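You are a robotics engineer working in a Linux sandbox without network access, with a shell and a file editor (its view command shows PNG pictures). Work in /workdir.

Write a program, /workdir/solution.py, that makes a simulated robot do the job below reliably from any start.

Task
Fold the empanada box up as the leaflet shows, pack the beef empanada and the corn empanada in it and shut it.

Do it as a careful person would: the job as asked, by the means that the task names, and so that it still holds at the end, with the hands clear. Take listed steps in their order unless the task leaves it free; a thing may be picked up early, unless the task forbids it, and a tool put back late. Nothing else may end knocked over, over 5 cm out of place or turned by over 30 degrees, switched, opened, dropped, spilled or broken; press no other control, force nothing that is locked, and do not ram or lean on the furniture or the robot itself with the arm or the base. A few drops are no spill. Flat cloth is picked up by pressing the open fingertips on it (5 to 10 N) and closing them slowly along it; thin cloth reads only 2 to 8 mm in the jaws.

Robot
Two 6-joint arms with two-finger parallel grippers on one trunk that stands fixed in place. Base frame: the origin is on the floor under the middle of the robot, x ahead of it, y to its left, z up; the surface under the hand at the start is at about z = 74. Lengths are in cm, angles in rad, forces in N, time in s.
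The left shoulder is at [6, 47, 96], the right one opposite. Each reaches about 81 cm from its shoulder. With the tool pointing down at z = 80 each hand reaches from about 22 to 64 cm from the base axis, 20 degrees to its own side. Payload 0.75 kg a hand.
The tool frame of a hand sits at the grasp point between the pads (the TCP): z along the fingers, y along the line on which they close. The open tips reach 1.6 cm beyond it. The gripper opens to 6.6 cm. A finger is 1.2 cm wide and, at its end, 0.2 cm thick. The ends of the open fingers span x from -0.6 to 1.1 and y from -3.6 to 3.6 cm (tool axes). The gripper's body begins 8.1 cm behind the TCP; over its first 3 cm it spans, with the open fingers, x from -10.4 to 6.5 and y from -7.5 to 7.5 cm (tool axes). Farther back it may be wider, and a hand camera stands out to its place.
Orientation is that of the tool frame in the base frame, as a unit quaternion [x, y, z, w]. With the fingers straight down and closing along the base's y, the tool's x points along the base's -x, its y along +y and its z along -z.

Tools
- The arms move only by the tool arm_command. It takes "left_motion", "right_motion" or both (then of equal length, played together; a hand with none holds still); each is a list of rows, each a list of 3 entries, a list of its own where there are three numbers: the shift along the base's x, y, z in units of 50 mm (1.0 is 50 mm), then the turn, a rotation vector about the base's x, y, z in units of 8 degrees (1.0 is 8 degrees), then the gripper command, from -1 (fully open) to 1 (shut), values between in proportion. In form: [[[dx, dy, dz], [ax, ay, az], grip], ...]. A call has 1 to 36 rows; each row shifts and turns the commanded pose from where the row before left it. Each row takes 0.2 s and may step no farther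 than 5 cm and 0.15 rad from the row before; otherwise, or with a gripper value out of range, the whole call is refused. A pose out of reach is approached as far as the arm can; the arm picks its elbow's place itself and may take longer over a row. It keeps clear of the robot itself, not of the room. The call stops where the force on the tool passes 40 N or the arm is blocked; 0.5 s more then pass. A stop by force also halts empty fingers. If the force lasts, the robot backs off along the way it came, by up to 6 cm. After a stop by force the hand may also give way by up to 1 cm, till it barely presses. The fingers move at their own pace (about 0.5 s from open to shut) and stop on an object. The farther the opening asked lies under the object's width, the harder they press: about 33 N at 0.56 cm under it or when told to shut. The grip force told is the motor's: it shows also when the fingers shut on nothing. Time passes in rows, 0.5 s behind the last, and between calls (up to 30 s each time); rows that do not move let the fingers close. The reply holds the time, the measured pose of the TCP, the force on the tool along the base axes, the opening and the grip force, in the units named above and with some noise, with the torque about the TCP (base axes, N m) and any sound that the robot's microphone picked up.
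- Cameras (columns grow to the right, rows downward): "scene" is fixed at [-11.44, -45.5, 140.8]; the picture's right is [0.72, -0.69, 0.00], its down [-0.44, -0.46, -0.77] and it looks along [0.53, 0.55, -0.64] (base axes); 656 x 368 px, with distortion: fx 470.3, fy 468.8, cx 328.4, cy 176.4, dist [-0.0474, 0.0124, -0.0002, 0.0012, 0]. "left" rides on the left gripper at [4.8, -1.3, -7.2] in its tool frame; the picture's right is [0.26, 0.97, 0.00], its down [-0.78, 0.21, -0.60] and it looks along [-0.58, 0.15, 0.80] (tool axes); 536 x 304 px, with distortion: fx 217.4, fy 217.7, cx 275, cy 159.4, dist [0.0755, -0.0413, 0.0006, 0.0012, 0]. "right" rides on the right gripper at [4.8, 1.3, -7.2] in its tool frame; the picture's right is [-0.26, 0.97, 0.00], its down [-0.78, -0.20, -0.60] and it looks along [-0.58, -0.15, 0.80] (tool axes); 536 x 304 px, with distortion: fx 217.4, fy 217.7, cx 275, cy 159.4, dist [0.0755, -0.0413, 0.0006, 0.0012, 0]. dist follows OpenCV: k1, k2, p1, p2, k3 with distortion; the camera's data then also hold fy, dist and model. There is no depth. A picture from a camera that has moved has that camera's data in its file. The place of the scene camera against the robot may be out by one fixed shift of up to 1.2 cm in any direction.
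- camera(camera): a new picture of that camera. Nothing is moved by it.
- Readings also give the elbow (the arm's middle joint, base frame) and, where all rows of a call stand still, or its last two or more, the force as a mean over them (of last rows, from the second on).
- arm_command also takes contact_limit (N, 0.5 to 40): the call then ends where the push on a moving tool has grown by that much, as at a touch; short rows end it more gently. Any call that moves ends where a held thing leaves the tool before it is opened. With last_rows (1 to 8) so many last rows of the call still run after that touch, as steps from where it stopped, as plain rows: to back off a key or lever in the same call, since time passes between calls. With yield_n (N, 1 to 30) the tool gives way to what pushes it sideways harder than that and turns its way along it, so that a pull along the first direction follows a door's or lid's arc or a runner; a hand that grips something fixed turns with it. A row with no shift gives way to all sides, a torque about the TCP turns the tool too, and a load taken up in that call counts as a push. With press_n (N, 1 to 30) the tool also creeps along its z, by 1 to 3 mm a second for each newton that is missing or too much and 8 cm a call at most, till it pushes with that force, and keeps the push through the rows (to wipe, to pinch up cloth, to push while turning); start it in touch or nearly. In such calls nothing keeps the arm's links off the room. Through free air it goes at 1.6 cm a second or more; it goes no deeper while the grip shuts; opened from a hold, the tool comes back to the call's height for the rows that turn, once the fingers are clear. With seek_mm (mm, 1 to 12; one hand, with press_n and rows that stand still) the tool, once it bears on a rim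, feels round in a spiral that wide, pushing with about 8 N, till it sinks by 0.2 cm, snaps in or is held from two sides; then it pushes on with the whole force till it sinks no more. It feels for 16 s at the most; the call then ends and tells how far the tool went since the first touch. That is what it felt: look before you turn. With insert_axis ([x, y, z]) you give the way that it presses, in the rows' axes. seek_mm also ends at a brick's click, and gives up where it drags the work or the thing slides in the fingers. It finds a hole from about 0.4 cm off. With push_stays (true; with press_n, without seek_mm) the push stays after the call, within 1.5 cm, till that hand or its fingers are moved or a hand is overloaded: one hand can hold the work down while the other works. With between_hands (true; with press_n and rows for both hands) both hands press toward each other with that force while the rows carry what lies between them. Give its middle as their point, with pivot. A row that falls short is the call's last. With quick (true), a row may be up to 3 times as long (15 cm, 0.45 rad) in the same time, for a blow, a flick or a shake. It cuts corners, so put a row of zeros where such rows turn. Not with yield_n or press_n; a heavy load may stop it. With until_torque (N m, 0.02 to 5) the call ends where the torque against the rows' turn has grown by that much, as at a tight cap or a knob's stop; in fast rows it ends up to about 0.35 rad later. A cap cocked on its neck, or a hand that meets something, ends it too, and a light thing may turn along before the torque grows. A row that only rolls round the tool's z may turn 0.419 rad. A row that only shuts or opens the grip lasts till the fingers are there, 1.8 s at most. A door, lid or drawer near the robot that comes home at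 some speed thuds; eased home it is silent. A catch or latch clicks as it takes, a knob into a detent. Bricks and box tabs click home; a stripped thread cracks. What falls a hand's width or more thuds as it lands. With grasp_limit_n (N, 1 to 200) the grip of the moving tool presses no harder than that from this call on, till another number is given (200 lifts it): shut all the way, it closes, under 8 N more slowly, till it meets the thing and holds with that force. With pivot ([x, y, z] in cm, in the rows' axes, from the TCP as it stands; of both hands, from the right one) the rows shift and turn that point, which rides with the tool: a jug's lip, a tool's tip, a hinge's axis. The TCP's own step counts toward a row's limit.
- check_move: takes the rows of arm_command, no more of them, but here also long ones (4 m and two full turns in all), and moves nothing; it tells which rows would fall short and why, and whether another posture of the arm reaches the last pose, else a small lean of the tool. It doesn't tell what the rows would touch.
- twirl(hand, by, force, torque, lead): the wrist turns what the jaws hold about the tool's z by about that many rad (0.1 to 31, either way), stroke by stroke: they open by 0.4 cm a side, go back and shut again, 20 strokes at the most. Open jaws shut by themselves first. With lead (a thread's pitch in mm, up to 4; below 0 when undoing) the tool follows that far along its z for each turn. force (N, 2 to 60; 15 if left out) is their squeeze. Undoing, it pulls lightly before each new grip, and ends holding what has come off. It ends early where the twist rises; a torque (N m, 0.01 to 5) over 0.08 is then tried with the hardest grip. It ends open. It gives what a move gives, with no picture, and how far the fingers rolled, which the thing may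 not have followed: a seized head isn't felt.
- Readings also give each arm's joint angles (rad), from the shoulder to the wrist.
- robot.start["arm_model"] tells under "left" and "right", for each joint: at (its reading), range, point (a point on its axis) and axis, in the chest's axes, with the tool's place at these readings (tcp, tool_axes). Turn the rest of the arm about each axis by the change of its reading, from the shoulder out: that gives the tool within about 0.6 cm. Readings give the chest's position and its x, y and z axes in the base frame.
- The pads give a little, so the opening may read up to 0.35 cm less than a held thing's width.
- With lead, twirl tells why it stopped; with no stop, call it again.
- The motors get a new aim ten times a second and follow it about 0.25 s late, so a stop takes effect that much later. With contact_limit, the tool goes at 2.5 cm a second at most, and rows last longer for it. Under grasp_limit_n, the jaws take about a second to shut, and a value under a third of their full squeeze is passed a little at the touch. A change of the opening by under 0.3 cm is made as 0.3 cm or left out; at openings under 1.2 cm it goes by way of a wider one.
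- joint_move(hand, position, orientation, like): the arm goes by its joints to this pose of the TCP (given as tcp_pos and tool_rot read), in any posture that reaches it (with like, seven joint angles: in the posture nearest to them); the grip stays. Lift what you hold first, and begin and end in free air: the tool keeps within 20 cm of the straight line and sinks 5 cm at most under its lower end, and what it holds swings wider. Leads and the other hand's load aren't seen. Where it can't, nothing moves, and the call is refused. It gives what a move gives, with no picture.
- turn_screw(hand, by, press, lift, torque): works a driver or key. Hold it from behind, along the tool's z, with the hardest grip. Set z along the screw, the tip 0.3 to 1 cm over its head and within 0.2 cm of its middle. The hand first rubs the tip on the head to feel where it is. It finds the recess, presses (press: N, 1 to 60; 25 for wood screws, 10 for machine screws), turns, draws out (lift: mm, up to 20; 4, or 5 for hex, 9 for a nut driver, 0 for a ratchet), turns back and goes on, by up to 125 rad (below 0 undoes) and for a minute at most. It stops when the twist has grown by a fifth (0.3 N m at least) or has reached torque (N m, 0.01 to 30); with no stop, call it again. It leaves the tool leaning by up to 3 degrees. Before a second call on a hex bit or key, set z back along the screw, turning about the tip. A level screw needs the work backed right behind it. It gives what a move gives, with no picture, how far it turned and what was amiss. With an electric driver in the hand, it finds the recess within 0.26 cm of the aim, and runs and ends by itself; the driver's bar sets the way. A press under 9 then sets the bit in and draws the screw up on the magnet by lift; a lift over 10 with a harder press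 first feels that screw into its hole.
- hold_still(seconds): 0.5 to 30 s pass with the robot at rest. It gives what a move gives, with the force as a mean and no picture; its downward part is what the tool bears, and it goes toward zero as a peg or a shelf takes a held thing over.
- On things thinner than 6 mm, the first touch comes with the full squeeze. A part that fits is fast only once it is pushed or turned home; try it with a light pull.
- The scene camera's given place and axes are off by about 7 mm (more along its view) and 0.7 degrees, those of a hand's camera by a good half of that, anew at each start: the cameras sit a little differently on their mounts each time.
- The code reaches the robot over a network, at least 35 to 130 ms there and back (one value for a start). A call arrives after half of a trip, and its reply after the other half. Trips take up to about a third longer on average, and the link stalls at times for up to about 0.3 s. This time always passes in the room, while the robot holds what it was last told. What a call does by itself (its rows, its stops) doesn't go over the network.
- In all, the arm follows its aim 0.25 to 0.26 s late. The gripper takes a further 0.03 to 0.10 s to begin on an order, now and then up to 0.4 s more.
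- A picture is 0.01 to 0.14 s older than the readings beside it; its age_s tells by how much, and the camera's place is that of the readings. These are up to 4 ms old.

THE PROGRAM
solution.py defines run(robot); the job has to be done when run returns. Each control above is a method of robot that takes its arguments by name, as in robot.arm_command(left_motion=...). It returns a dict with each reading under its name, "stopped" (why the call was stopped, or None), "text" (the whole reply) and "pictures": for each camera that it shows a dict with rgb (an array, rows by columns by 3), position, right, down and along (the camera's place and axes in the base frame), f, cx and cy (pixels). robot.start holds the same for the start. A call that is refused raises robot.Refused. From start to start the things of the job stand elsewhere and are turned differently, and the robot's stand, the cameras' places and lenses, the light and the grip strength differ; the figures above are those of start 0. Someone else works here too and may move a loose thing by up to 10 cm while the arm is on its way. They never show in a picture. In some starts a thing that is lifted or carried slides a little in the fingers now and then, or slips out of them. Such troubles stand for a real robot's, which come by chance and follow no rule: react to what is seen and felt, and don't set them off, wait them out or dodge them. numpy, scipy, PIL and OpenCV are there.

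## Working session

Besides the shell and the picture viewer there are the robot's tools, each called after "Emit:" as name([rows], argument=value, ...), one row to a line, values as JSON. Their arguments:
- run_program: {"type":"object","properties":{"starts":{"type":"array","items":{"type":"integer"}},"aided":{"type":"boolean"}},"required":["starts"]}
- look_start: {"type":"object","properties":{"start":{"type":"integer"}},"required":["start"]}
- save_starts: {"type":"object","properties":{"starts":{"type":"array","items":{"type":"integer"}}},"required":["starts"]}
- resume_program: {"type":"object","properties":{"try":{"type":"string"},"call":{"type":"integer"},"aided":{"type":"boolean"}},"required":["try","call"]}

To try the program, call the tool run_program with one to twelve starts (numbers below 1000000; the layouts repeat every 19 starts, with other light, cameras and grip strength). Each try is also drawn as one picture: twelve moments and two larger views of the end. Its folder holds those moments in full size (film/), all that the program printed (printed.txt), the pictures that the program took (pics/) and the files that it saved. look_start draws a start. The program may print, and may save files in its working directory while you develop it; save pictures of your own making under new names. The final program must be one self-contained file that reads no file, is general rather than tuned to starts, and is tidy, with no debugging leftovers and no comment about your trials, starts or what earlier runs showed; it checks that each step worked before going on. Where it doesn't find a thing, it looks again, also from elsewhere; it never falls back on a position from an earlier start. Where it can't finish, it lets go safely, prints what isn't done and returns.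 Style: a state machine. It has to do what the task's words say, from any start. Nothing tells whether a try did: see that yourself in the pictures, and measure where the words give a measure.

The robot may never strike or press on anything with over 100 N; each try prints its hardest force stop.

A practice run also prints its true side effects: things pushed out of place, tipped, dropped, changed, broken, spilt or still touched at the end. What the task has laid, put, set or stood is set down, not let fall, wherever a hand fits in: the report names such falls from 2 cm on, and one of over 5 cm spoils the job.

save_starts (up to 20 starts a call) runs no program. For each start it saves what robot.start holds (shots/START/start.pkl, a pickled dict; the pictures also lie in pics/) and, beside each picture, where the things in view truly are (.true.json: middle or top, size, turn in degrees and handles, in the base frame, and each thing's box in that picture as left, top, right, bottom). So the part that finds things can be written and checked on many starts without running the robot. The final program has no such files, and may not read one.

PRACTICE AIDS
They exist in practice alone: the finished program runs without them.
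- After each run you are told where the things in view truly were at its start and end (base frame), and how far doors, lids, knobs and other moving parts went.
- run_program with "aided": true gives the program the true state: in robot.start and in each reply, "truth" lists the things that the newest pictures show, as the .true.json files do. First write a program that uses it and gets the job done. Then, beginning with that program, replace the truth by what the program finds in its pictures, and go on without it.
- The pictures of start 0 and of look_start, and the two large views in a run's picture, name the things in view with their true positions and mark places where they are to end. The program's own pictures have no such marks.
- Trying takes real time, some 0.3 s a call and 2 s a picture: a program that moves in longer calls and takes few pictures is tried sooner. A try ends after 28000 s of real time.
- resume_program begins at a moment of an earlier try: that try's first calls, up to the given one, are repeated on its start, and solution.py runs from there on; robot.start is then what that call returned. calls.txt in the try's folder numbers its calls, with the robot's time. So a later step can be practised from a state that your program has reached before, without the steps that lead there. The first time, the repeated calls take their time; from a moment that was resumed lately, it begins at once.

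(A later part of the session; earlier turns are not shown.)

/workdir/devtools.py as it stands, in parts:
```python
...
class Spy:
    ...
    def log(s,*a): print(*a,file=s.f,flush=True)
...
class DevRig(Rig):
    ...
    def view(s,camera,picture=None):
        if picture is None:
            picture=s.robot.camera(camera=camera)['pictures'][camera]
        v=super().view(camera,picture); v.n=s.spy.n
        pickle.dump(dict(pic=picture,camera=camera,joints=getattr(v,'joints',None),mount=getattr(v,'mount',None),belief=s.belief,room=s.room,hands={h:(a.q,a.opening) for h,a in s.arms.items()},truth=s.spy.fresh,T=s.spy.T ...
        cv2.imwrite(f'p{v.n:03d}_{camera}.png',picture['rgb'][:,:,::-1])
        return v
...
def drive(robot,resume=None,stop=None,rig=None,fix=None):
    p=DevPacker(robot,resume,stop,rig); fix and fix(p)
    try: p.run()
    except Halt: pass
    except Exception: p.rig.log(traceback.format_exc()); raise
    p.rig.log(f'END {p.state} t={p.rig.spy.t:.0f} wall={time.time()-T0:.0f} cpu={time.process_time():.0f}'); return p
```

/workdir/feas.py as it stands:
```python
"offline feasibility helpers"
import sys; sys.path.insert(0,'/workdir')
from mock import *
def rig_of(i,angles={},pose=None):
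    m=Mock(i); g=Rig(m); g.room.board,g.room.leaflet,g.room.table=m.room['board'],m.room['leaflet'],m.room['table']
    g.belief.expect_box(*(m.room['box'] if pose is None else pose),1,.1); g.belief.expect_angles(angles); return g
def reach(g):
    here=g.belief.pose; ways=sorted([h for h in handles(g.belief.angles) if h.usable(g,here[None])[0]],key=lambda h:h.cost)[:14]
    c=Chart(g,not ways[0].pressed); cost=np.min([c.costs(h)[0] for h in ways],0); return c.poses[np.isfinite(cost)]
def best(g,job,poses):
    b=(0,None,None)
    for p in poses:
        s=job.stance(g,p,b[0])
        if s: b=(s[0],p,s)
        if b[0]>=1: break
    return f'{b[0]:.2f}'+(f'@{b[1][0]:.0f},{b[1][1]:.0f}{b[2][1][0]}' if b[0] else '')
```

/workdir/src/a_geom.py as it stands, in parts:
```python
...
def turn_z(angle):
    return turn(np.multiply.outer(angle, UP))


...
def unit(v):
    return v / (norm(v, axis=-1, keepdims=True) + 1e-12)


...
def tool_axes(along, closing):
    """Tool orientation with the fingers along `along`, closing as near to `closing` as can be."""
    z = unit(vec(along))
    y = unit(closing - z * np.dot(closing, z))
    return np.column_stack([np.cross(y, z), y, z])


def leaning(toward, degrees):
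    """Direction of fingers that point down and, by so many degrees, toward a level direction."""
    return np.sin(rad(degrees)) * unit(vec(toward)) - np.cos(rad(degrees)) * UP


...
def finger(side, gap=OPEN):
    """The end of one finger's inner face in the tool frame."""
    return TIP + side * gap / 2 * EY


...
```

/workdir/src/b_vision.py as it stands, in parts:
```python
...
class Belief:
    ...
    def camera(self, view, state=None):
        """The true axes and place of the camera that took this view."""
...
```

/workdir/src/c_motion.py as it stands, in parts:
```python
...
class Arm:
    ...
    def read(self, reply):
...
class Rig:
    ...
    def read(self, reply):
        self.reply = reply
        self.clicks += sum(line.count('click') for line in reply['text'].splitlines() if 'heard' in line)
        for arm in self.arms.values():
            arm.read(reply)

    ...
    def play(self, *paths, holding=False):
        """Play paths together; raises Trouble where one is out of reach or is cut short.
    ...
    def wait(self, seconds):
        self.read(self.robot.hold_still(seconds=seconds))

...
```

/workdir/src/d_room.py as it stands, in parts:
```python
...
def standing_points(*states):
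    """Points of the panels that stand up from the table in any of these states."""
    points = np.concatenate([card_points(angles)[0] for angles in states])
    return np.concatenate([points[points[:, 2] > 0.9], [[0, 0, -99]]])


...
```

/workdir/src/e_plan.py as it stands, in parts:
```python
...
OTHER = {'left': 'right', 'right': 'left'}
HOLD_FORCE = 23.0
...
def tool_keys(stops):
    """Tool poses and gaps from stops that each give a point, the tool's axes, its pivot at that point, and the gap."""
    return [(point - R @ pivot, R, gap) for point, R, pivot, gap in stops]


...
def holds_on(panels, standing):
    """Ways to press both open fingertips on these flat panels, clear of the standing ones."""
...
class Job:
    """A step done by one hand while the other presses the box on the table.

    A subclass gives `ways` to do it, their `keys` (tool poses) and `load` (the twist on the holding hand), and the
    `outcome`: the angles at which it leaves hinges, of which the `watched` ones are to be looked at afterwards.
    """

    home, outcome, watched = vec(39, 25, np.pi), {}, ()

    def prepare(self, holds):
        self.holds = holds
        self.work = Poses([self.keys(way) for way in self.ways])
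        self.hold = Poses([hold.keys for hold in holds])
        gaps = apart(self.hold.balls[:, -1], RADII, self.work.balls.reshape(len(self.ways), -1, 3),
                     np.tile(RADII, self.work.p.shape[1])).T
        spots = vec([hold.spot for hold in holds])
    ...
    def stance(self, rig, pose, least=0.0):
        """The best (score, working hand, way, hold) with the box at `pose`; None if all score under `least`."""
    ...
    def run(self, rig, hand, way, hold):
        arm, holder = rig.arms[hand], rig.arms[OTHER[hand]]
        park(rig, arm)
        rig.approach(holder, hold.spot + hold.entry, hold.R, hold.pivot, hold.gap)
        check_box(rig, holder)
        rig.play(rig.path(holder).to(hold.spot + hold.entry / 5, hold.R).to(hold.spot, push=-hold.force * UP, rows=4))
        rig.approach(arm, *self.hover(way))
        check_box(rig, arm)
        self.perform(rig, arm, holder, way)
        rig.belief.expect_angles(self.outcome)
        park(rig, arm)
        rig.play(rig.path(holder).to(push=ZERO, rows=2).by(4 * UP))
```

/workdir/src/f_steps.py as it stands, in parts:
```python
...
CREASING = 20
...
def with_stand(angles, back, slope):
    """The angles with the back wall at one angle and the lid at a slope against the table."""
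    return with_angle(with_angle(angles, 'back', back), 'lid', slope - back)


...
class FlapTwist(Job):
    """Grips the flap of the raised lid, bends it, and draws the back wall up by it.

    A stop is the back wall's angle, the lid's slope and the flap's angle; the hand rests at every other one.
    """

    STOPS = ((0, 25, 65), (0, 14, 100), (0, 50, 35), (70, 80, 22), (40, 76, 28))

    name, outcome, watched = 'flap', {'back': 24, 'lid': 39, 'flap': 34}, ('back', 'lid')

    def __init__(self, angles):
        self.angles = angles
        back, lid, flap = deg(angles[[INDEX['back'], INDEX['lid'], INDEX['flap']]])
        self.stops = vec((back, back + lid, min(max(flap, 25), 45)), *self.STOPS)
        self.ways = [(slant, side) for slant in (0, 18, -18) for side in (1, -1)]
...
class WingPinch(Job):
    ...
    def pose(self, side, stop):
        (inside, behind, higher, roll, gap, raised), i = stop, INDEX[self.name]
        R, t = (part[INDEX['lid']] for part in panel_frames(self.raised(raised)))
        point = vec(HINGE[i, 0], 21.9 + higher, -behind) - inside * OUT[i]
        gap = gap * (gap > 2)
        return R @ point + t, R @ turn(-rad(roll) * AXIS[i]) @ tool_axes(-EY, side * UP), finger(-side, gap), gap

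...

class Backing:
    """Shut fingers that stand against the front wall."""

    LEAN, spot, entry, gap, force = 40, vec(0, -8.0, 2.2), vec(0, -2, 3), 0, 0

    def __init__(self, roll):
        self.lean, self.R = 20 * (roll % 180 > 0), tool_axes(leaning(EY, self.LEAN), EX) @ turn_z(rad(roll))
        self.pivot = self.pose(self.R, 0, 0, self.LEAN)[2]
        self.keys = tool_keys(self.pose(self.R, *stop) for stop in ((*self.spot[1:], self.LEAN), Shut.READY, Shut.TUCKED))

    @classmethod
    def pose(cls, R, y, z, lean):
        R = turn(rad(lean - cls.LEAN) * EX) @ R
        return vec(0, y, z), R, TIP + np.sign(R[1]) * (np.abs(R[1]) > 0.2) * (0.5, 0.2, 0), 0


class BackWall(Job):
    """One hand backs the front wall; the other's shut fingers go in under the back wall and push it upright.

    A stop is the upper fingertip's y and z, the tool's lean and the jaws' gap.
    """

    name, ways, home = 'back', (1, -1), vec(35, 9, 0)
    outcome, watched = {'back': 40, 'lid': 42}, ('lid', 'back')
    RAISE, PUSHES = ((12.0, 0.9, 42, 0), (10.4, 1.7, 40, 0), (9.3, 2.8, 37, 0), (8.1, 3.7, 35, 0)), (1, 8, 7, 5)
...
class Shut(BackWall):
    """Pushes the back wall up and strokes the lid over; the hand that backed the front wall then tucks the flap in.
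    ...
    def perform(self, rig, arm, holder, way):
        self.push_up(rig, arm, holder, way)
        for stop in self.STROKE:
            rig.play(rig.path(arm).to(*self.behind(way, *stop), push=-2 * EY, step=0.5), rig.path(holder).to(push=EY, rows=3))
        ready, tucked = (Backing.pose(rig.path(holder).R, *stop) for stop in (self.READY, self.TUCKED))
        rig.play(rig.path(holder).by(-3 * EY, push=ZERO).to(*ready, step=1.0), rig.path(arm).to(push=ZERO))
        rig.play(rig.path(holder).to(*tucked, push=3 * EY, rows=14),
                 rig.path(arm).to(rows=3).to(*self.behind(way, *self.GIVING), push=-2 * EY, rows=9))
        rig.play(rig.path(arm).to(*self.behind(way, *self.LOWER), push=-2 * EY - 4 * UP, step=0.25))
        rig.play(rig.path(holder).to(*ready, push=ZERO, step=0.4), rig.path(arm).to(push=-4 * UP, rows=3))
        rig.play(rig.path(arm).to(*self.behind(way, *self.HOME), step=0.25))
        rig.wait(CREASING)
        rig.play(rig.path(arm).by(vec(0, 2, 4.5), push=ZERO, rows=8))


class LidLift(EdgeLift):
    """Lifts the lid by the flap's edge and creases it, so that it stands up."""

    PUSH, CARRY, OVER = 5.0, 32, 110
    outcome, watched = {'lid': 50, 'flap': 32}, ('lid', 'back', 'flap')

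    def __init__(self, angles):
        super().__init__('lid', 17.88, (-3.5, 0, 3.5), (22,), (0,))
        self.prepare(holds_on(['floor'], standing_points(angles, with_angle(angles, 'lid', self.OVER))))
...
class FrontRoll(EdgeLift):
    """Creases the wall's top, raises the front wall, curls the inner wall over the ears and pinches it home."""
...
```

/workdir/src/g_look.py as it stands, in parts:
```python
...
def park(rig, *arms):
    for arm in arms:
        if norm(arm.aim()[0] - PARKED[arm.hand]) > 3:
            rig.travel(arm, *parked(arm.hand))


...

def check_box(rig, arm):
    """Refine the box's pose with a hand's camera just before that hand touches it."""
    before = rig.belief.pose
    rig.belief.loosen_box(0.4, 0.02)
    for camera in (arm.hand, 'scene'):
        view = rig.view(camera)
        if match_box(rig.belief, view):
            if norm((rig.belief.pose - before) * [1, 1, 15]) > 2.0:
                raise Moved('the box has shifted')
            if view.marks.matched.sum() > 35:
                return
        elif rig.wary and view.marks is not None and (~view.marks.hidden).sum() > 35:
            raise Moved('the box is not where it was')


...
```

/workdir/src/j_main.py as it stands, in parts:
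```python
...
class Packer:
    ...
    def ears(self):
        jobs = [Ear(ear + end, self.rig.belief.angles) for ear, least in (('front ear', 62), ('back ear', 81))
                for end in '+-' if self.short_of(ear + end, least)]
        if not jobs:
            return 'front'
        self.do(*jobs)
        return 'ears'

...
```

View /workdir/v/a.png

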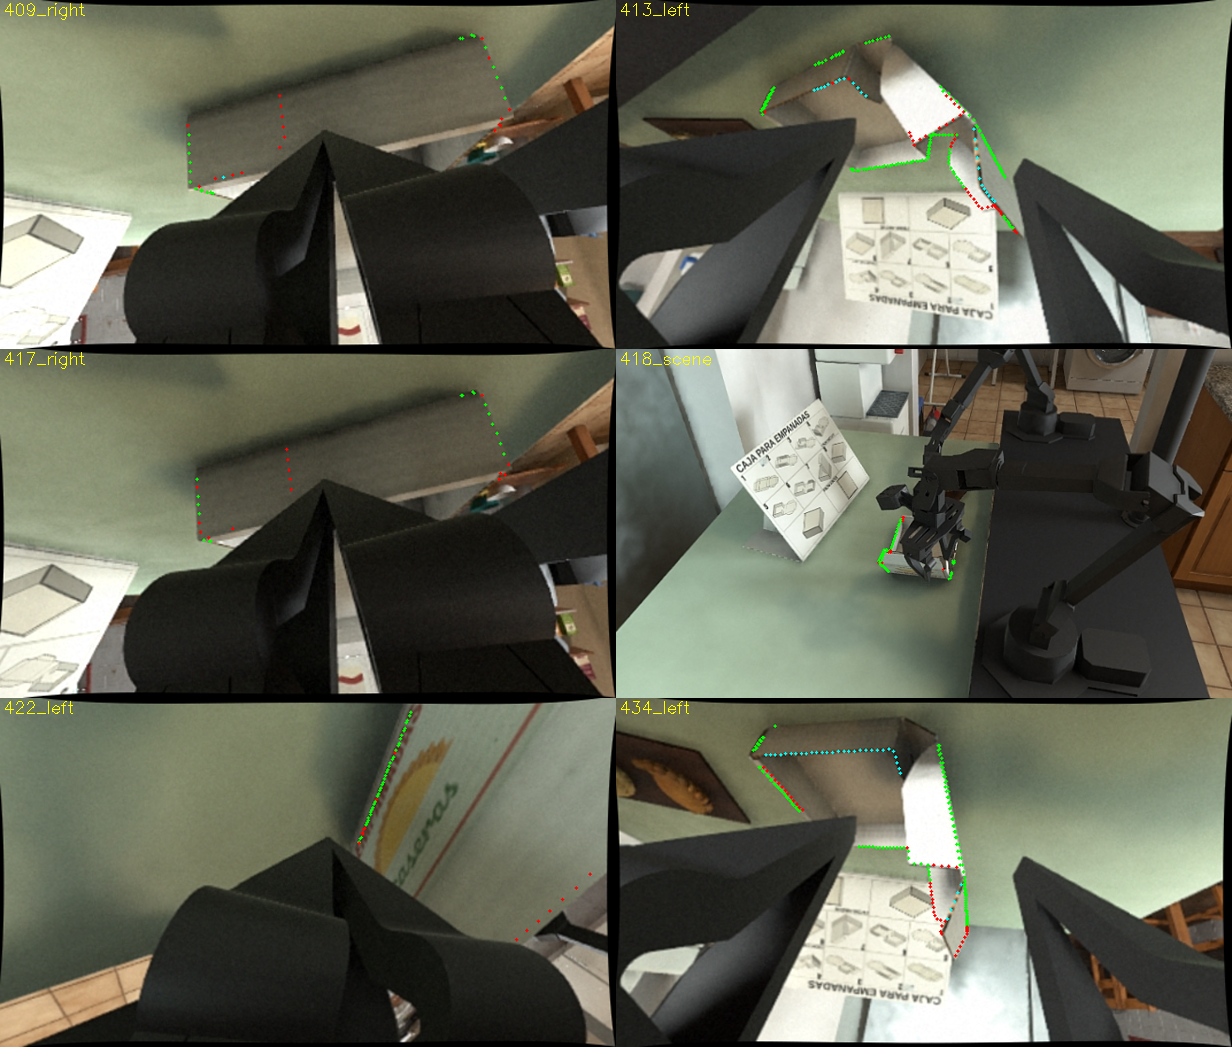

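```bash
cd /workdir && python3 - <<'E'
p='src/f_steps.py'; s=open(p).read()
a=s.index('class BackWall(Job):'); b=s.index('class LidLift(EdgeLift):')
c=s.index('class Backing:')
s=s[:c]+'''class FromBehind(Job):
    """A stroke of the upper finger from behind the lid. A stop is its tip's y and z, the tool's lean and the gap."""

    ways, watched, home, close_looks = (1, -1), ('lid', 'back'), vec(35, 9, 0), False

    def __init__(self, angles, holds):
        self.clear = max(standing_points(angles)[:, 1].max() + 1.5, 14)
        self.prepare(holds)

    def load(self, way, spots):
        return 8 * np.abs(spots[:, 0])

    def behind(self, side, y, z, lean, gap=OPEN):
        return vec(0, y, z), tool_axes(leaning(-EY, lean), side * UP), finger(side, gap + 0.4), gap

    def hover(self, way):
        return self.behind(way, self.clear + 2, 10, 36, *self.STROKE[0][3:])


class BackWall(FromBehind):
    """Shut fingers go in under the back wall and push it upright; it springs back half way."""

    name, outcome = 'back', {'back': 45, 'lid': 39}
    STROKE = ((12.2, 0.9, 42, 0), (10.4, 1.7, 40, 0), (9.3, 2.8, 37, 0), (8.2, 3.6, 35, 0))

    def __init__(self, angles):
        super().__init__(angles, holds_on(['floor'], standing_points(*(with_stand(angles, a, a + 42) for a in (50, 70, 88)))))

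    def stops(self):
        return (self.clear, 1.2, 42, 0), *self.STROKE

    def keys(self, way):
        return tool_keys([self.hover(way), *(self.behind(way, *stop) for stop in self.stops())])

    def perform(self, rig, arm, holder, way):
        path = rig.path(arm)
        for stop in self.stops()[:2]:
            path.to(*self.behind(way, *stop), step=0.9)
        rig.play(path)
        path = rig.path(arm)
        for stop in self.STROKE[1:]:
            path.to(*self.behind(way, *stop), push=5 * unit(vec(0, -stop[1], stop[0] - 7.65)), step=0.4)
        rig.play(path.to(rows=3), rig.path(holder).to(push=2 * EY - HOLD_FORCE * UP, rows=6))
        path = rig.path(arm).to(*self.behind(way, 13.5, 2.5, 38, 0), push=ZERO, step=0.6)
        rig.play(path.to(*self.hover(way), step=1.5), rig.path(holder).to(push=-HOLD_FORCE * UP, rows=4))


'''+s[c:a]+'''class Shut(FromBehind):
    """One hand strokes the lid over from behind; the other backs the front wall and then tucks the flap in.

    The stroke begins low, so that the back wall is up before the wings pass the ears. It ends with the lower finger
    behind the back wall.
    """

    name, outcome = 'shutting', {'back': 88, 'lid': 94, 'flap': 86}
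    STROKE = ((13.0, 4.7, 33), (10.6, 4.9, 33), (8.6, 5.5, 33), (6.8, 6.0, 33), (4.5, 6.2, 33), (2.4, 6.0, 33))
    GIVING, LOWER, HOME = (2.1, 6.6, 35), (1.8, 5.5, 25), (1.4, 4.7, 15)
    READY, TUCKED = (-10.8, 5.3, 24), (-6.0, 5.3, 24)

    def __init__(self, angles):
        super().__init__(angles, [Backing(roll) for roll in (0, 180, 45, -45, 90, -90)])

    def keys(self, way):
        return tool_keys([self.hover(way), *(self.behind(way, *stop) for stop in (*self.STROKE, self.LOWER, self.HOME))])

    def perform(self, rig, arm, holder, way):
        path = rig.path(arm)
        for stop in self.STROKE:
            path.to(*self.behind(way, *stop), step=0.5)
            rig.play(path); path = rig.path(arm)
        ready, tucked = (Backing.pose(rig.path(holder).R, *stop) for stop in (self.READY, self.TUCKED))
        rig.play(rig.path(holder).by(-3 * EY).to(*ready, step=1.0))
'''+s[s.index("        rig.play(rig.path(holder).to(*tucked, push=3"):b]+s[b:]
open(p,'w').write(s)
p='src/e_plan.py'; s=open(p).read()
s=s.replace("home, outcome, watched = vec(39, 25, np.pi), {}, ()","home, outcome, watched, close_looks = vec(39, 25, np.pi), {}, (), True")
s=s.replace("check_box(rig, holder)","check_box(rig, holder, self.close_looks)").replace("check_box(rig, arm)","check_box(rig, arm, self.close_looks)")
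open(p,'w').write(s)
p='src/g_look.py'; s=open(p).read()
s=s.replace('''def check_box(rig, arm):
    """Refine the box's pose with a hand's camera just before that hand touches it."""''','''def check_box(rig, arm, close_look=True):
    """See that the box is still there just before a hand touches it, and refine its pose by that hand's camera."""''')
s=s.replace("for camera in (arm.hand, 'scene'):","for camera in (arm.hand, 'scene') if close_look else ['scene']:")
open(p,'w').write(s)
E
cat > /tmp/f2.py <<'E'
import sys; sys.path.insert(0,'/workdir')
from feas import *
A={**FrontRoll.LATCHED,'back ear+':90,'back ear-':90,'wing+':100,'wing-':100,'back':20,'lid':38,'flap':34}
g=rig_of(7,A,vec(34.5,10.7,0)); j=BackWall(g.belief.angles); print(len(j.holds),sorted({(round(h.spot[1],1),h.lean) for h in j.holds}))
for p in [(34.5,10.7,0),(34,14,rad(200)),(39,25,np.pi),(36,20,np.pi),(36,4,0)]:
    s=j.stance(g,vec(p)); print(p,s and (s[:3],s[3].spot,s[3].lean))
E
python3 /tmp/f2.py
```

```text
Traceback (most recent call last):
  File "/tmp/f2.py", line 4, in <module>
    g=rig_of(7,A,vec(34.5,10.7,0)); j=BackWall(g.belief.angles); print(len(j.holds),sorted({(round(h.spot[1],1),h.lean) for h in j.holds}))
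                                      ~~~~~~~~^^^^^^^^^^^^^^^^^
  File "/workdir/src/f_steps.py", line 398, in __init__
    super().__init__(angles, holds_on(['floor'], standing_points(*(with_stand(angles, a, a + 42) for a in (50, 70, 88)))))
    ~~~~~~~~~~~~~~~~^^^^^^^^^^^^^^^^^^^^^^^^^^^^^^^^^^^^^^^^^^^^^^^^^^^^^^^^^^^^^^^^^^^^^^^^^^^^^^^^^^^^^^^^^^^^^^^^^^^^^^
  File "/workdir/src/f_steps.py", line 379, in __init__
    self.prepare(holds)
    ~~~~~~~~~~~~^^^^^^^
  File "/workdir/src/e_plan.py", line 93, in prepare
    self.hold = Poses([hold.keys for hold in holds])
                ~~~~~^^^^^^^^^^^^^^^^^^^^^^^^^^^^^^^
  File "/workdir/src/e_plan.py", line 25, in __init__
    self.balls = hand_balls(self.p, self.R, self.gap)
                 ~~~~~~~~~~^^^^^^^^^^^^^^^^^^^^^^^^^^
  File "/workdir/src/d_room.py", line 24, in hand_balls
    return p[..., None, :] + local @ np.swapaxes(R, -1, -2)
                                     ~~~~~~~~~~~^^^^^^^^^^^
numpy.exceptions.AxisError: axis2: axis -2 is out of bounds for array of dimension 1
```

```bash
cd /workdir && sed -n 1,96p src/d_room.py; cat > /tmp/f2.py <<'E'
import sys; sys.path.insert(0,'/workdir')
from feas import *
A={**FrontRoll.LATCHED,'back ear+':90,'back ear-':90,'wing+':100,'wing-':100,'back':20,'lid':38,'flap':34}
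g=rig_of(7,A,vec(34.5,10.7,0)); a=g.belief.angles
for B in (50,60,70,75,80,88):
    h=holds_on(['floor'],standing_points(*(with_stand(a,b,b+40) for b in (20,40,(40+B)/2,B)))); print(B,len(h),sorted({(float(round(x.spot[1],1)),x.lean) for x in h}))
E
python3 /tmp/f2.py
```

```text
# ---------------------------------------------------------------- keeping clear

PLATE_FRONT, PLATE_TOP = 18.0, 83.5
BOARD_HALF, BOARD_LOADED = vec(7.5, 10.5), 3.5
LEAFLET_HALF, LEAFLET_DEEP, LEAFLET_HIGH = 21.0, 19.3, 26.5
FINGER_BALLS = vec([0.4, 0.2, 0.7, 0.8], [0.4, 0.6, -1.3, 1.4], [0.3, 1.3, -3.8, 2.2], [0.1, 2.0, -6.3, 2.6])
BODY_BALLS = vec([0, 5.2, -10, 2.6], [0, -5.2, -10, 2.6], [0, 0, -10, 3.0], [-4.5, 0, -13, 2.6], [-8, 0, -12, 3.2],
                 [4.2, 0, -9, 2.4], [0, 0, -14.5, 3.8], [0, 0, -19.5, 3.6])
FINGER_HULL = vec([-0.08, 0, 1.67], [0.91, 0, 1.67], [0.91, 0.2, 1.67], [-1.8, 0, -5.6], [2.35, 1.7, -3.2], [-1.8, 5, -5.6],
                  [1.6, 5, -4.4])
RADII = np.concatenate([FINGER_BALLS[:, 3].repeat(2), BODY_BALLS[:, 3]])
BODY = slice(2 * len(FINGER_BALLS), None)


def hand_balls(p, R, gap):
    """Centres of balls (RADII) that cover a hand, from the fingertips to the wrist."""
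    sides = np.tile([1, -1], len(FINGER_BALLS))
    local = np.concatenate([FINGER_BALLS[:, :3].repeat(2, 0), BODY_BALLS[:, :3]])
    local[:len(sides), 1] *= sides
    spread = np.concatenate([sides, np.zeros(len(BODY_BALLS))])[:, None] * EY / 2
    local = local + spread * np.asarray(gap)[..., None, None]
    return p[..., None, :] + local @ np.swapaxes(R, -1, -2)


def forearm_balls(hand, q):
    elbow, wrist = linkage(hand, q)[2][2:4]
    return wrist + np.outer([0.2, 0.4, 0.6, 0.8], elbow - wrist)


def apart(a, radii_a, b, radii_b):
    """The gap between each set of balls in `a` and each set in `b`."""
    gaps = [(cdist(a.reshape(-1, 3), balls) - radii_b).min(1).reshape(len(a), -1) - radii_a for balls in b]
    return np.min(gaps, 2).T


def beyond_rectangle(points, pose, half):
    """Level distance of points from a rectangle at pose (x, y, yaw); negative inside."""
    local = np.abs((points[..., :2] - pose[:2]) @ turn_z(pose[2])[:2, :2]) - half
    return norm(np.maximum(local, 0), axis=-1) + np.minimum(local.max(-1), 0)


def card_points(angles):
    """Points on the edges and across the faces of all panels, in the box frame, and their panels."""
    R, t = panel_frames(angles)
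    middles = vec([[*outline.mean(0), HALF] for outline in OUTLINE])
    rim, panel = EDGE_POINT[::2], EDGE_PANEL[::2]
    points = np.concatenate([rim, (rim + middles[panel])[::2] / 2, middles])
    panel = np.concatenate([panel, panel[::2], np.arange(COUNT)])
    return apply(R[panel], points) + t[panel], panel


def standing_points(*states):
    """Points of the panels that stand up from the table in any of these states."""
    points = np.concatenate([card_points(angles)[0] for angles in states])
    return np.concatenate([points[points[:, 2] > 0.9], [[0, 0, -99]]])


class Room:
    """The table top (a convex outline), the serving board and the leaflet's foot (x, y, yaw each)."""

    def __init__(self):
        self.table = self.board = self.leaflet = None

    def clearance(self, points):
        """Distance of points from the robot's plate, the loaded board and the leaning leaflet."""
        x, height = points[..., 0], points[..., 2] - TABLE
        gap = np.hypot(np.maximum(x - PLATE_FRONT, 0), np.maximum(points[..., 2] - PLATE_TOP, 0))
        if self.board is not None:
            gap = np.minimum(gap, np.hypot(np.maximum(beyond_rectangle(points, self.board, BOARD_HALF), 0),
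                                           np.maximum(height - BOARD_LOADED, 0)))
        if self.leaflet is not None:
            local = (points[..., :2] - self.leaflet[:2]) @ turn_z(self.leaflet[2])[:2, :2]
            slope = unit(vec(LEAFLET_DEEP, LEAFLET_HIGH))
            face = np.maximum(height * slope[0] - local[..., 0] * slope[1], height - LEAFLET_HIGH)
            gap = np.minimum(gap, np.hypot(np.maximum(face, 0), np.maximum(np.abs(local[..., 1]) - LEAFLET_HALF, 0)))
        return gap

    def flat_clearance(self, points):
        """Level distance of points on the table from the board and the leaflet."""
        gap = np.full(points.shape[:-1], 99.0)
        if self.board is not None:
            gap = beyond_rectangle(points, self.board, BOARD_HALF)
        if self.leaflet is not None:
            middle = self.leaflet + turn_z(self.leaflet[2]) @ EX * LEAFLET_DEEP / 2
            gap = np.minimum(gap, beyond_rectangle(points, middle, vec(LEAFLET_DEEP / 2, LEAFLET_HALF)))
        return gap

    def inside_table(self, points):
        return -beyond_outline(self.table, points[..., :2])

    def bare_table(self, eye, rays):
        """Which rays end on the bare table top."""
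        points = eye + rays * (TABLE - eye[2]) / np.minimum(rays[:, 2:], -1e-3)
        return (self.inside_table(points) > 0.5) & (self.flat_clearance(points) > 0.5)
50 41 [(-3.7, 5), (-3.7, 20), (-0.8, -18), (-0.8, 5), (-0.8, 20), (-0.8, 31), (2.1, -18), (2.1, 5), (2.1, 20), (2.1, 31), (5.0, -18), (5.0, 31)]
60 20 [(-3.7, 5), (-0.8, -18), (-0.8, 5), (-0.8, 20), (-0.8, 31), (2.1, -18), (2.1, 31)]
70 5 [(-3.7, 5), (-0.8, -18), (2.1, -18)]
75 1 [(-0.8, -18)]
80 1 [(-0.8, -18)]
88 0 []
```

```bash
cd /workdir && python3 - <<'E'
p='src/f_steps.py'; s=open(p).read()
s=s.replace("super().__init__(angles, holds_on(['floor'], standing_points(*(with_stand(angles, a, a + 42) for a in (50, 70, 88)))))","super().__init__(angles, [Backing(roll) for roll in (0, 180, 45, -45, 90, -90)])")
open(p,'w').write(s)
E
cat > solution.py <<'E'
import sys; sys.path.insert(0,'/workdir')
from devtools import *
def perform(s,rig,arm,holder,way):
    rig.log('clear',s.clear)
    P=rig.path(holder); rig.play(P.to(vec(0,-7.6,3.8)).to(rows=2))
    for name,stops in (('low',[(s.clear,1.2),(20,1),(19,1),(18,1),(17,1),(16,1),(15,1),(14,1),(13,1),(12.2,.9)]),('high',[(s.clear,9),(13,8),(13,6),(13.3,4),(13.5,2),(13.5,1),(12.2,.9)])):
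        for y,z in stops:
            rig.play(rig.path(arm).to(*s.behind(way,y,z,42,0),step=.9),tag=f'{name} {y:.1f} {z}')
            if name=='low' and y in (19,17,13): rig.view('scene')
        if name=='low': rig.play(rig.path(arm).to(*s.behind(way,14,3,42,0),step=.9).to(*s.hover(way),step=1.2))
    for stop,f in zip(s.STROKE[1:],(5,4,3)):
        rig.play(rig.path(arm).to(*s.behind(way,*stop),push=-f*EY,step=.4),rig.path(holder).to(push=(f-1)*EY,rows=3),tag=str(stop))
    rig.play(rig.path(arm).to(*s.behind(way, 13.5, 2.5, 38, 0), push=ZERO, step=0.6).to(*s.hover(way), step=1.5),rig.path(holder).to(push=ZERO,rows=3))
BackWall.perform=perform
def run(robot): drive(robot,('060_start7',411),stop=lambda p:p.tries['shutting']>=1 or sum(p.troubles.values())>=3)
E
```

```text
(no output)
```

Emit:
resume_program(try="060_start7", call=411, aided=true)

```text
start 7: the program ran to its end; ended at 1570 s after 100 calls; force stops 0; side effects: none; picture: runs/061_start7/film.png
truly, at the start (base frame, cm): empanada box middle [35.9, 8.4, 74.1], turned 9.0 degrees; beef empanada middle [34.5, -17.4, 76.1], turned -12.0 degrees; empanada box inside top [35.9, 8.6, 74.3], turned 9.0 degrees; corn empanada middle [31.2, -26.9, 76.1], turned -27.0 degrees; serving board middle [32.8, -22.1, 74.4], turned -19.0 degrees; empanada box back wall middle [34.3, 18.2, 74.1], turned to -0.0 degrees (shut 90.0, open 0.0); empanada box left side middle [25.6, 6.7, 74.1], turned to 0.0 degrees (shut 90.0, open 0.0); empanada box left back ear middle [24.0, 16.5, 74.1], turned to 0.0 degrees (shut 90.0, open 0.0); empanada box right side middle [46.2, 10.1, 74.1], turned to 0.0 degrees (shut 90.0, open 0.0); empanada box right back ear middle [44.6, 19.9, 74.1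], turned to 0.0 degrees (shut 90.0, open 0.0); empanada box front wall middle [37.5, -1.4, 74.1], turned to -0.0 degrees (shut 90.0, open 0.0); empanada box lid middle [32.8, 27.5, 74.1], turned to 0.0 degrees (shut 90.0, open 0.0); empanada box left front ear middle [27.3, -3.3, 74.1], turned to -0.0 degrees (shut 90.0, open 0.0); empanada box wall top middle [38.0, -3.9, 74.1], turned to -0.0 degrees (shut 90.0, open 0.0); empanada box left lid wing middle [23.4, 26.2, 74.1], turned to 0.0 degrees (shut 90.0, open 0.0); empanada box inner wall middle [38.4, -6.4, 74.1], turned to 0.0 degrees (shut 90.0, open 0.0)
truly, at the end (base frame, cm): serving board middle [32.8, -22.1, 74.4], turned -19.0 degrees; empanada box left back ear middle [28.4, 16.8, 76.4], turned to 89.4 degrees (shut 90.0, open 0.0); empanada box back wall middle [34.1, 17.5, 76.4], turned to 87.4 degrees (shut 90.0, open 0.0); empanada box lid middle [34.4, 10.4, 78.6], turned to 93.2 degrees (shut 90.0, open 0.0); empanada box left lid wing middle [27.0, 9.8, 76.9], turned to 99.1 degrees (shut 90.0, open 0.0); empanada box left side middle [26.3, 9.3, 76.4], turned to 89.2 degrees (shut 90.0, open 0.0); empanada box right side middle [42.6, 10.1, 76.4], turned to 89.2 degrees (shut 90.0, open 0.0)
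truly, parts that move: empanada box back wall turns from 90 (shut) to 0 (open) degrees: -0 at the start, -0 to 90.6 on the way, 87.4 at the end; empanada box left side turns from 90 (shut) to 0 (open) degrees: 0 at the start, 0 to 89.2 on the way, 89.2 at the end; empanada box left back ear turns from 90 (shut) to 0 (open) degrees: 0 at the start, 0 to 90.1 on the way, 89.4 at the end; empanada box right side turns from 90 (shut) to 0 (open) degrees: 0 at the start, 0 to 89.5 on the way, 89.2 at the end; empanada box right back ear turns from 90 (shut) to 0 (open) degrees: 0 at the start, 0 to 90.6 on the way, 89.5 at the end; empanada box front wall turns from 90 (shut) to 0 (open) degrees: -0 at the start, -0 to 90.5 on the way, 89.4 at the end; empanada box lid turns from 90 (shut) to 0 (open) degrees: 0 at the start, 0 to 93.2 on the way, 93.2 at the end; empanada box left front ear turns from 90 (shut) to 0 (open) degrees: -0 at the start, -0 to -0 on the way, -0 at the end
The box is folded, packed and shut.
```

```bash
cd /workdir && grep -v ' fit . ok' runs/061_start7/log.txt | grep -v 'take\|set_down\|swing\|pastries' | sed 's/T~[0-9]*([0-9]*) //; s/I~[0-9]*([0-9]*) //; s/Ef+~[0-9]*([0-9]*)//' | cut -c1-170
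```

```text
411 JUMP left [-0.001, -0.004, 0.005, 0.0, -0.001, 0.0]
412 JUMP right [-0.005, 0.001, -0.005, -0.004, 0.002, -0.006]
== 413 back t=1332 wall=47 cpu=0
416 INSPECT err[0.2, -1.0],-1.1  | 34.5,10.7,2 T=84 I=95 B=18 L=35 Fl=34 S+=90 S-=89 Eb+=91 Eb-=90 W+=100 W-=100 cpu4
JOB BackWall back 1.00 left 1 hold ([0.0, -8.0], 0) at [34.7, 9.7],361 cpu0
419 CHECK_BOX err[0.1, -1.0],-1.1  | 34.5,10.7,2 F=89 cpu0
420 run |r e[-0.02,0.02,0.03] 0.1 F[-3,-4,1] | 34.5,10.7,2 
423 CHECK_BOX err[0.1, -1.0],-0.9  | 34.5,10.7,2  cpu0
clear 22.233689280581647
424 perform |r e[-0.09,0.01,0.02] 0.1 F[-1,-0,-3] | 34.5,10.7,2 
425 low 22.2 1.2 |l e[-0.07,-0.08,0.1] 0.3 F[-3,0,2] | 34.5,10.7,2 
426 low 20.0 1 |l e[-0.03,-0.11,0.07] 0.4 F[-2,1,2] | 34.5,10.6,2 
427 low 19.0 1 |l e[-0.07,-0.1,0.1] 0.6 F[-3,2,2] | 34.5,10.6,2 B=19 L=38
429 low 18.0 1 |l e[-0.1,-0.06,0.11] 0.4 F[-3,1,2] | 34.5,10.6,2 B=20 L=40
430 low 17.0 1 |l e[-0.04,-0.01,0.12] 0.3 F[-2,1,2] | 34.5,10.7,2 L=43
432 low 16.0 1 |l e[-0.04,0.01,0.09] 0.4 F[-3,2,2] | 34.5,10.7,2 B=22 L=46
433 low 15.0 1 |l e[-0.09,0.01,0.13] 0.5 F[-2,2,2] | 34.5,10.7,2 B=23 L=49
434 low 14.0 1 |l e[-0.07,0.08,0.2] 0.4 F[-2,3,3] | 34.5,10.7,2 B=24 L=53
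435 low 13.0 1 |l e[-0.07,0.06,0.22] 0.4 F[-2,2,2] | 34.5,10.7,2 B=25 L=57
437 low 12.2 0.9 |l e[-0.08,0.06,0.18] 0.4 F[-2,3,2] | 34.5,10.7,2 B=26 L=60
438 perform |l e[-0.24,-0.02,0.08] 0.3 F[-2,-0,-3] | 34.5,10.8,2 B=19 L=36
439 high 22.2 9 |l e[-0.08,0.03,0.07] 0.3 F[1,1,1] | 34.5,10.8,2 
440 high 13.0 8 |l e[-0.13,0.25,-0.05] 0.1 F[-4,3,2] | 34.4,10.8,2 B=25 L=54 Fl=36 Eb+=90
441 high 13.0 6 |l e[-0.07,0.07,0.07] 0.4 F[1,0,2] | 34.5,10.8,2 B=24 L=56 Fl=41
442 high 13.3 4 |l e[-0.25,-0.02,0.17] 0.7 F[-0,1,4] | 34.5,10.8,2 B=16 L=67
443 high 13.5 2 |l e[-0.03,-0.08,0.16] 0.4 F[-2,0,2] | 34.5,11.1,3 z0.4 t3 B=22 L=56
444 high 13.5 1 |l e[-0.11,-0.03,0.17] 0.3 F[-3,1,3] | 34.5,10.8,3 B=24
445 high 12.2 0.9 |l e[-0.07,0.07,0.15] 0.2 F[-3,3,2] | 34.5,10.8,3 B=26 L=60
446 (10.4, 1.7, 40, 0) |l e[-0.18,0,0.51] 1.0 F[-1,10,2] |r e[-0.28,0.52,0.73] 0.8 F[0,-5,-0] | 34.2,10.5,2 z1.0 t8 F=90 B=52 L=47
447 (9.3, 2.8, 37, 0) |l e[-0.27,-0.35,0.36] 1.1 F[0,4,-2] |r e[-0.21,0.48,0.78] 0.8 F[-0,-3,-0] | 34.1,10.8,1 z0.1 t1 I=94 B=73 L=41
448 (8.2, 3.6, 35, 0) |l e[-0.37,0.01,0.1] 0.4 F[-2,4,-3] |r e[-0.18,0.49,0.82] 1.1 F[-0,-3,-1] | 34.0,10.9,2 z0.1 t1 B=86
449 perform |l e[-0.22,-0.07,0.04] 0.4 F[-1,-0,-3] |r e[-0.04,0.46,0.9] 0.8 F[0,-1,-1] | 34.1,10.8,2 F=89 T=85 B=38 L=40
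452 run |r e[-0.09,0.3,0.33] 0.4 F[1,2,-2] | 34.1,10.8,2 
456 INSPECT err[0.2, -0.8],-0.7 Fl~33(41)  | 34.1,10.8,2  cpu4
== 456 pack t=1418 wall=178 cpu=9
JOB Pack empanada 1.00 right (22, 0, 1, -1, 1) hold None at [34.3, 10.0],361 cpu0
  466 fit r BAD 19/18 d[0.0, 0.0],0.0
467 CHECK_BOX err[0.1, -0.9],-0.2 Fl~33(41)  | 34.1,10.8,2  cpu0
== 470 pack t=1456 wall=224 cpu=10
JOB Pack empanada 1.00 right (-32, 0, 1, 1, -1) hold None at [34.2, 9.9],362 cpu0
481 CHECK_BOX err[0.1, -0.6],-0.6 Fl~33(41)  | 34.0,10.8,2  cpu0
== 484 pack t=1489 wall=266 cpu=10
== 486 shut t=1491 wall=269 cpu=10
JOB Shut shutting 0.80 left -1 hold ([0.0, -8.0], 20) at [34.1, 10.2],361 cpu0
488 CHECK_BOX err[-0.2, -0.6],-0.1 Fl~33(41)  | 34.3,10.7,2  cpu0
489 run |r e[-0.17,-0.08,0.05] 0.2 F[-3,-3,3] | 34.3,10.7,2 
491 CHECK_BOX err[-0.2, -0.7],-0.1 Fl~33(41)  | 34.3,10.7,2  cpu0
492 perform |l e[-0.21,0.09,0.1] 0.5 F[-3,2,3] | 34.3,10.7,2 
493 perform |l e[-0.07,0.22,0.13] 0.6 F[-4,3,2] | 34.3,10.4,2 B=43 L=42
494 perform |l e[-0.08,0.26,0.15] 0.3 F[-2,2,-3] | 34.3,10.4,2 B=64 L=46
495 perform |l e[-0.03,0.31,0.13] 0.2 F[-1,1,-3] | 34.3,10.4,2 B=78 L=49
496 perform |l e[-0.03,0.3,0.04] 0.5 F[-3,4,2] | 34.3,10.4,2 B=90 L=58
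497 perform |l e[0.08,0.46,0.18] 0.6 F[-4,7,4] | 34.4,10.4,2 B=91 L=72
498 perform |r e[-0.05,0.07,0.1] 0.4 F[0,-1,-3] | 34.4,10.3,3 B=90 L=73
499 perform |r e[-0.16,0.04,-0.06] 0.5 F[-3,-9,-0] |l e[-0.02,0.08,0.46] 0.5 F[2,3,2] | 34.3,10.0,3 L=64 Fl=112
500 perform |l e[0.17,0,1.25] 1.0 F[-11,17,27] | 34.5,9.8,3 B=91 L=67 Fl=111
501 perform |r e[0.09,-0.02,0.09] 0.3 F[3,5,-3] |l e[0.09,0.01,0.16] 0.3 F[0,2,4] | 34.5,9.8,3 B=86 L=84 Fl=91 Eb+=89 Eb-=89
502 perform |l e[0.06,0.34,0.12] 0.7 F[-1,4,4] | 34.5,9.8,3 B=87 L=92 Fl=87 W+=99 W-=99
503 wait 34.5,9.7,3 B=88 L=93 Eb+=90 Eb-=90
504 perform |l e[-0.11,-0.03,0.1] 0.5 F[3,-5,-1] | 34.4,9.7,3 B=87 Fl=86 Eb-=89
506 run |r e[0.34,-0.27,0.07] 0.5 F[-0,-0,-3] | 34.4,9.7,3 
510 INSPECT err[0.3, -0.8],-1.0 B~82(87) L~97(93)  | 34.4,9.7,3  cpu4
END done t=1570 wall=396 cpu=15
```

```bash
cd /workdir && python3 - <<'E'
p='src/f_steps.py'; s=open(p).read()
a=s.index('class FromBehind(Job):'); b=s.index('class LidLift(EdgeLift):')
s=s[:a]+'''class Backing:
    """Shut fingers that stand against the front wall. A stop is their tips' y and z and the tool's lean."""

    entry, gap, force = vec(0, -2, 3), 0, 0

    def __init__(self, roll, stops):
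        self.roll, self.lean = roll, 20 * (roll % 180 > 0)
        self.spot, self.R, self.pivot, _ = self.pose(*stops[0])
        self.keys = tool_keys(self.pose(*stop) for stop in stops)

    def pose(self, y, z, lean):
        R = tool_axes(leaning(EY, lean), EX) @ turn_z(rad(self.roll))
        return vec(0, y, z), R, TIP + np.sign(R[1]) * (np.abs(R[1]) > 0.2) * (0.5, 0.2, 0), 0


class FromBehind(Job):
    """One hand backs the front wall; the other's upper finger makes a stroke from behind the lid.

    A stop of the stroke is that fingertip's y and z, the tool's lean and the jaws' gap.
    """

    ways, watched, home, close_looks = (1, -1), ('lid', 'back'), vec(35, 9, 0), False

    def __init__(self, stops, backing):
        self.stops = stops
        self.prepare([Backing(roll, backing) for roll in (0, 180, 45, -45, 90, -90)])

    def load(self, way, spots):
        return np.zeros(len(spots))

    def behind(self, side, y, z, lean, gap=OPEN):
        return vec(0, y, z), tool_axes(leaning(-EY, lean), side * UP), finger(side, gap + 0.4), gap

    def hover(self, way):
        return self.behind(way, *self.stops[0])

    def keys(self, way):
        return tool_keys(self.behind(way, *stop) for stop in self.stops)

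    def stroke(self, path, way, stops, **options):
        for stop in stops:
            path.to(*self.behind(way, *stop), **options)
        return path


class BackWall(FromBehind):
    """Shut fingers go in under the back wall and push it upright; it springs back half way."""

    name, outcome = 'back', {'back': 39, 'lid': 39}
    RAISE = ((10.4, 1.7, 40, 0), (9.3, 2.8, 37, 0), (8.2, 3.6, 35, 0))

    def __init__(self, angles):
        clear = standing_points(angles)[:, 1].max() + 2
        super().__init__(((clear + 1.5, 9, 36, 0), (clear, 1.2, 42, 0), (12.2, 0.9, 42, 0), *self.RAISE), [(-7.6, 3.8, 40)])

    def perform(self, rig, arm, holder, way, hold):
        rig.play(self.stroke(rig.path(arm), way, self.stops[1:3], step=0.9))
        rig.play(self.stroke(rig.path(arm), way, self.RAISE, push=-4 * EY, step=0.4).to(rows=6),
                 rig.path(holder).to(push=3 * EY, rows=4))
        path = self.stroke(rig.path(arm), way, [(13.5, 2.5, 38, 0)], push=ZERO, step=0.6)
        rig.play(path.to(*self.hover(way), step=1.5), rig.path(holder).to(push=ZERO, rows=4))


class Shut(FromBehind):
    """Strokes the lid over, tucks the flap in with the hand that backed the front wall, and presses the lid home.

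    The stroke begins low, so that the back wall is up before the wings pass the ears. It ends with the lower finger
    behind the back wall. The tucking fingers draw back from under the flap while the lid is pressed on them.
    """

    name, outcome = 'shutting', {'back': 88, 'lid': 94, 'flap': 86}
    STROKE = ((13.0, 4.7, 33), (10.6, 4.9, 33), (8.6, 5.5, 33), (6.8, 6.0, 33), (4.5, 6.2, 33), (2.4, 6.0, 33))
    GIVING, PRESSING, LOWER, HOME = (2.1, 6.6, 35), (1.8, 5.9, 25), (1.8, 5.4, 25), (1.4, 4.7, 15)
    READY, TUCKED = (-10.8, 5.3, 24), (-6.0, 5.3, 24)

    def __init__(self, angles):
        clear = max(standing_points(angles)[:, 1].max() + 3, 15)
        super().__init__(((clear, 9, 35), *self.STROKE, self.LOWER, self.HOME), [(-8.0, 2.2, 40), self.READY, self.TUCKED])

    def perform(self, rig, arm, holder, way, hold):
        ready, tucked = hold.pose(*self.READY), hold.pose(*self.TUCKED)
        rig.play(self.stroke(rig.path(arm), way, self.STROKE, step=0.5))
        rig.play(rig.path(holder).by(-3 * EY).to(*ready, step=1.0))
        rig.play(rig.path(holder).to(*tucked, push=3 * EY, rows=14),
                 self.stroke(rig.path(arm).to(rows=3), way, [self.GIVING], push=-2 * EY, rows=9))
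        rig.play(self.stroke(rig.path(arm), way, [self.PRESSING], push=-2 * EY - 4 * UP, step=0.25))
        rig.play(rig.path(holder).to(*ready, push=ZERO, step=0.4),
                 self.stroke(rig.path(arm), way, [self.LOWER], push=-4 * UP, rows=4))
        rig.play(self.stroke(rig.path(arm), way, [self.HOME], step=0.25))
        rig.wait(CREASING)
        rig.play(rig.path(arm).by(vec(0, 2, 4.5), push=ZERO, rows=8))


'''+s[b:]
# the chosen hold is kept on the job
s=s.replace("def perform(self, rig, arm, holder, way, hold):","def perform(self, rig, arm, holder, way):").replace("hold.pose(*self.READY), hold.pose(*self.TUCKED)","self.taken.pose(*self.READY), self.taken.pose(*self.TUCKED)")
s=s.replace("STOPS = ((0, 25, 65), (0, 14, 100), (0, 50, 35), (70, 80, 22), (40, 76, 28))","STOPS = ((0, 25, 65), (0, 14, 100), (0, 50, 35), (78, 85, 22), (40, 76, 28))")
open(p,'w').write(s)
p='src/e_plan.py'; s=open(p).read()
s=s.replace("arm, holder = rig.arms[hand], rig.arms[OTHER[hand]]\n        park(rig, arm)","arm, holder, self.taken = rig.arms[hand], rig.arms[OTHER[hand]], hold\n        park(rig, arm)")
open(p,'w').write(s)
E
sed -n '/== 238/,/== 267/p' runs/058_start7/log.txt | grep -v ' fit . ok' | cut -c1-170; cat src/b_vision.py | sed -n '/^class Belief/,$p'
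```

```text
class Belief:
    """A Kalman filter over the arms' and cameras' errors, the box's pose and its hinge angles."""

    ARM = {'left': 0, 'right': 22}
    OFFSETS, SAG, BASE, MOUNT = np.arange(6), np.arange(6, 10), np.arange(10, 16), np.arange(16, 22)
    SCENE, BOX, HINGES = np.arange(44, 50), np.arange(50, 56), np.arange(56, 56 + COUNT)
    PICTURE_NOISE = np.diag(vec([0.08] * 3 + [0.004] * 3 + [0.002] * COUNT)**2)

    def __init__(self):
        arm = ([0.02] * 3 + [0.06] * 3 + [0.001, 0.002, 0.015, 0.015]
               + [0.4] * 3 + [0.008] * 3 + [0.3] * 3 + [0.004] * 3)
        self.spread = np.diag(vec(2 * arm + [0.9] * 3 + [0.009] * 3 + [1e-3] * (6 + COUNT))**2)
        self.mean = np.zeros(len(self.spread))
        self.mean[self.BOX[2]] = TABLE
        self.has_box = False

    @property
    def angles(self):
        return self.mean[self.HINGES]

    @property
    def pose(self):
        return self.mean[self.BOX[[0, 1, 5]]]

    def angle(self, name):
        return deg(self.angles[INDEX[name]])

    def box(self, state=None):
        """The box frame's origin and axes."""
        x, y, z, roll, pitch, yaw = (self.mean if state is None else state)[self.BOX]
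        return vec(x, y, z), turn_z(yaw) @ turn(vec(roll, pitch, 0))

    def take_over(self, other):
        self.mean, self.spread, self.has_box = other.mean, other.spread, other.has_box

    def reset(self, indices, mean, deviation):
        self.mean[indices] = mean
        self.spread[indices, :] = self.spread[:, indices] = 0
        self.spread[indices, indices] = np.square(deviation)

    def expect_box(self, x, y, yaw, shift, twist):
        self.has_box = True
        self.reset(self.BOX, [x, y, TABLE, 0, 0, yaw], [shift, shift, 0.01, 0.002, 0.002, twist])

    def loosen_box(self, shift, twist):
        self.expect_box(*self.pose, shift, twist)

    def expect_angles(self, degrees):
        """Take these hinges to be at about these angles (by name)."""
        for name, angle in degrees.items():
            self.reset(self.HINGES[[INDEX[name]]], rad(angle), rad(4))

    def joint_errors(self, hand, q, state):
        sag = np.concatenate([[0], state[self.ARM[hand] + self.SAG], [0]])
        return state[self.ARM[hand] + self.OFFSETS] + sag * gravity_torques(hand, q)

    def tool(self, hand, q, state=None):
        """Where the tool truly is at these joint readings."""
        state = self.mean if state is None else state
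        base = state[self.ARM[hand] + self.BASE]
        p, R = linkage(hand, q + self.joint_errors(hand, q, state))[:2]
        return shoulder(hand) + base[:3] + turn(base[3:]) @ (p - shoulder(hand)), turn(base[3:]) @ R

    def joints(self, hand, p, R, sag=True):
        """The joint readings that truly put the tool there."""
        base = self.mean[self.ARM[hand] + self.BASE]
        q = inverse(hand, shoulder(hand) + (p - shoulder(hand) - base[:3]) @ turn(base[3:]), turn(-base[3:]) @ R)
        if sag and np.isfinite(q).all():
            return q - self.joint_errors(hand, q, self.mean)
        return q - self.mean[self.ARM[hand] + self.OFFSETS]

    def camera(self, view, state=None):
        """The true axes and place of the camera that took this view."""
        state = self.mean if state is None else state
        if view.camera == 'scene':
            return turn(state[self.SCENE[3:]]) @ view.R, view.t + state[self.SCENE[:3]]
        p, R = self.tool(view.camera, view.joints, state)
        mount = state[self.ARM[view.camera] + self.MOUNT]
        return R @ turn(mount[3:]) @ view.mount[0], p + R @ (view.mount[1] + mount[:3])

    def camera_on_box(self, view, state=None):
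        (R, t), (origin, axes) = self.camera(view, state), self.box(state)
        return axes.T @ R, (t - origin) @ axes

    def prediction(self, view):
        """The camera's pose in the box frame, and the derivatives and covariance of it and the hinges."""
        R, t = self.camera_on_box(view)
        jacobian = np.zeros((6 + COUNT, len(self.mean)))
        jacobian[6:, self.HINGES] = np.eye(COUNT)
        own = self.SCENE if view.camera == 'scene' else self.ARM[view.camera] + np.arange(22)
        for k in (*own, *self.BOX):
            state = self.mean.copy()
            state[k] += 1e-5
            R2, t2 = self.camera_on_box(view, state)
            jacobian[:6, k] = np.concatenate([t2 - t, rotvec(R2 @ R.T)]) / 1e-5
        return R, t, jacobian, jacobian @ self.spread @ jacobian.T + self.PICTURE_NOISE

    def absorb(self, jacobian, before, change, after):
        """Take in a fit that moved a prediction by `change` and narrowed it from `before` to `after`."""
        gain = self.spread @ jacobian.T @ np.linalg.inv(before)
        self.mean = self.mean + gain @ change
        spread = self.spread - gain @ (before - after) @ gain.T
        self.spread = (spread + spread.T) / 2

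    def calibrate_mount(self, view):
        fit = fit_mount(view, *view.mount)
        if fit is not None:
            indices = self.ARM[view.camera] + self.MOUNT
            self.mean[indices] = fit[0]
            self.spread[np.ix_(indices, indices)] = fit[1]
        return fit is not None
```

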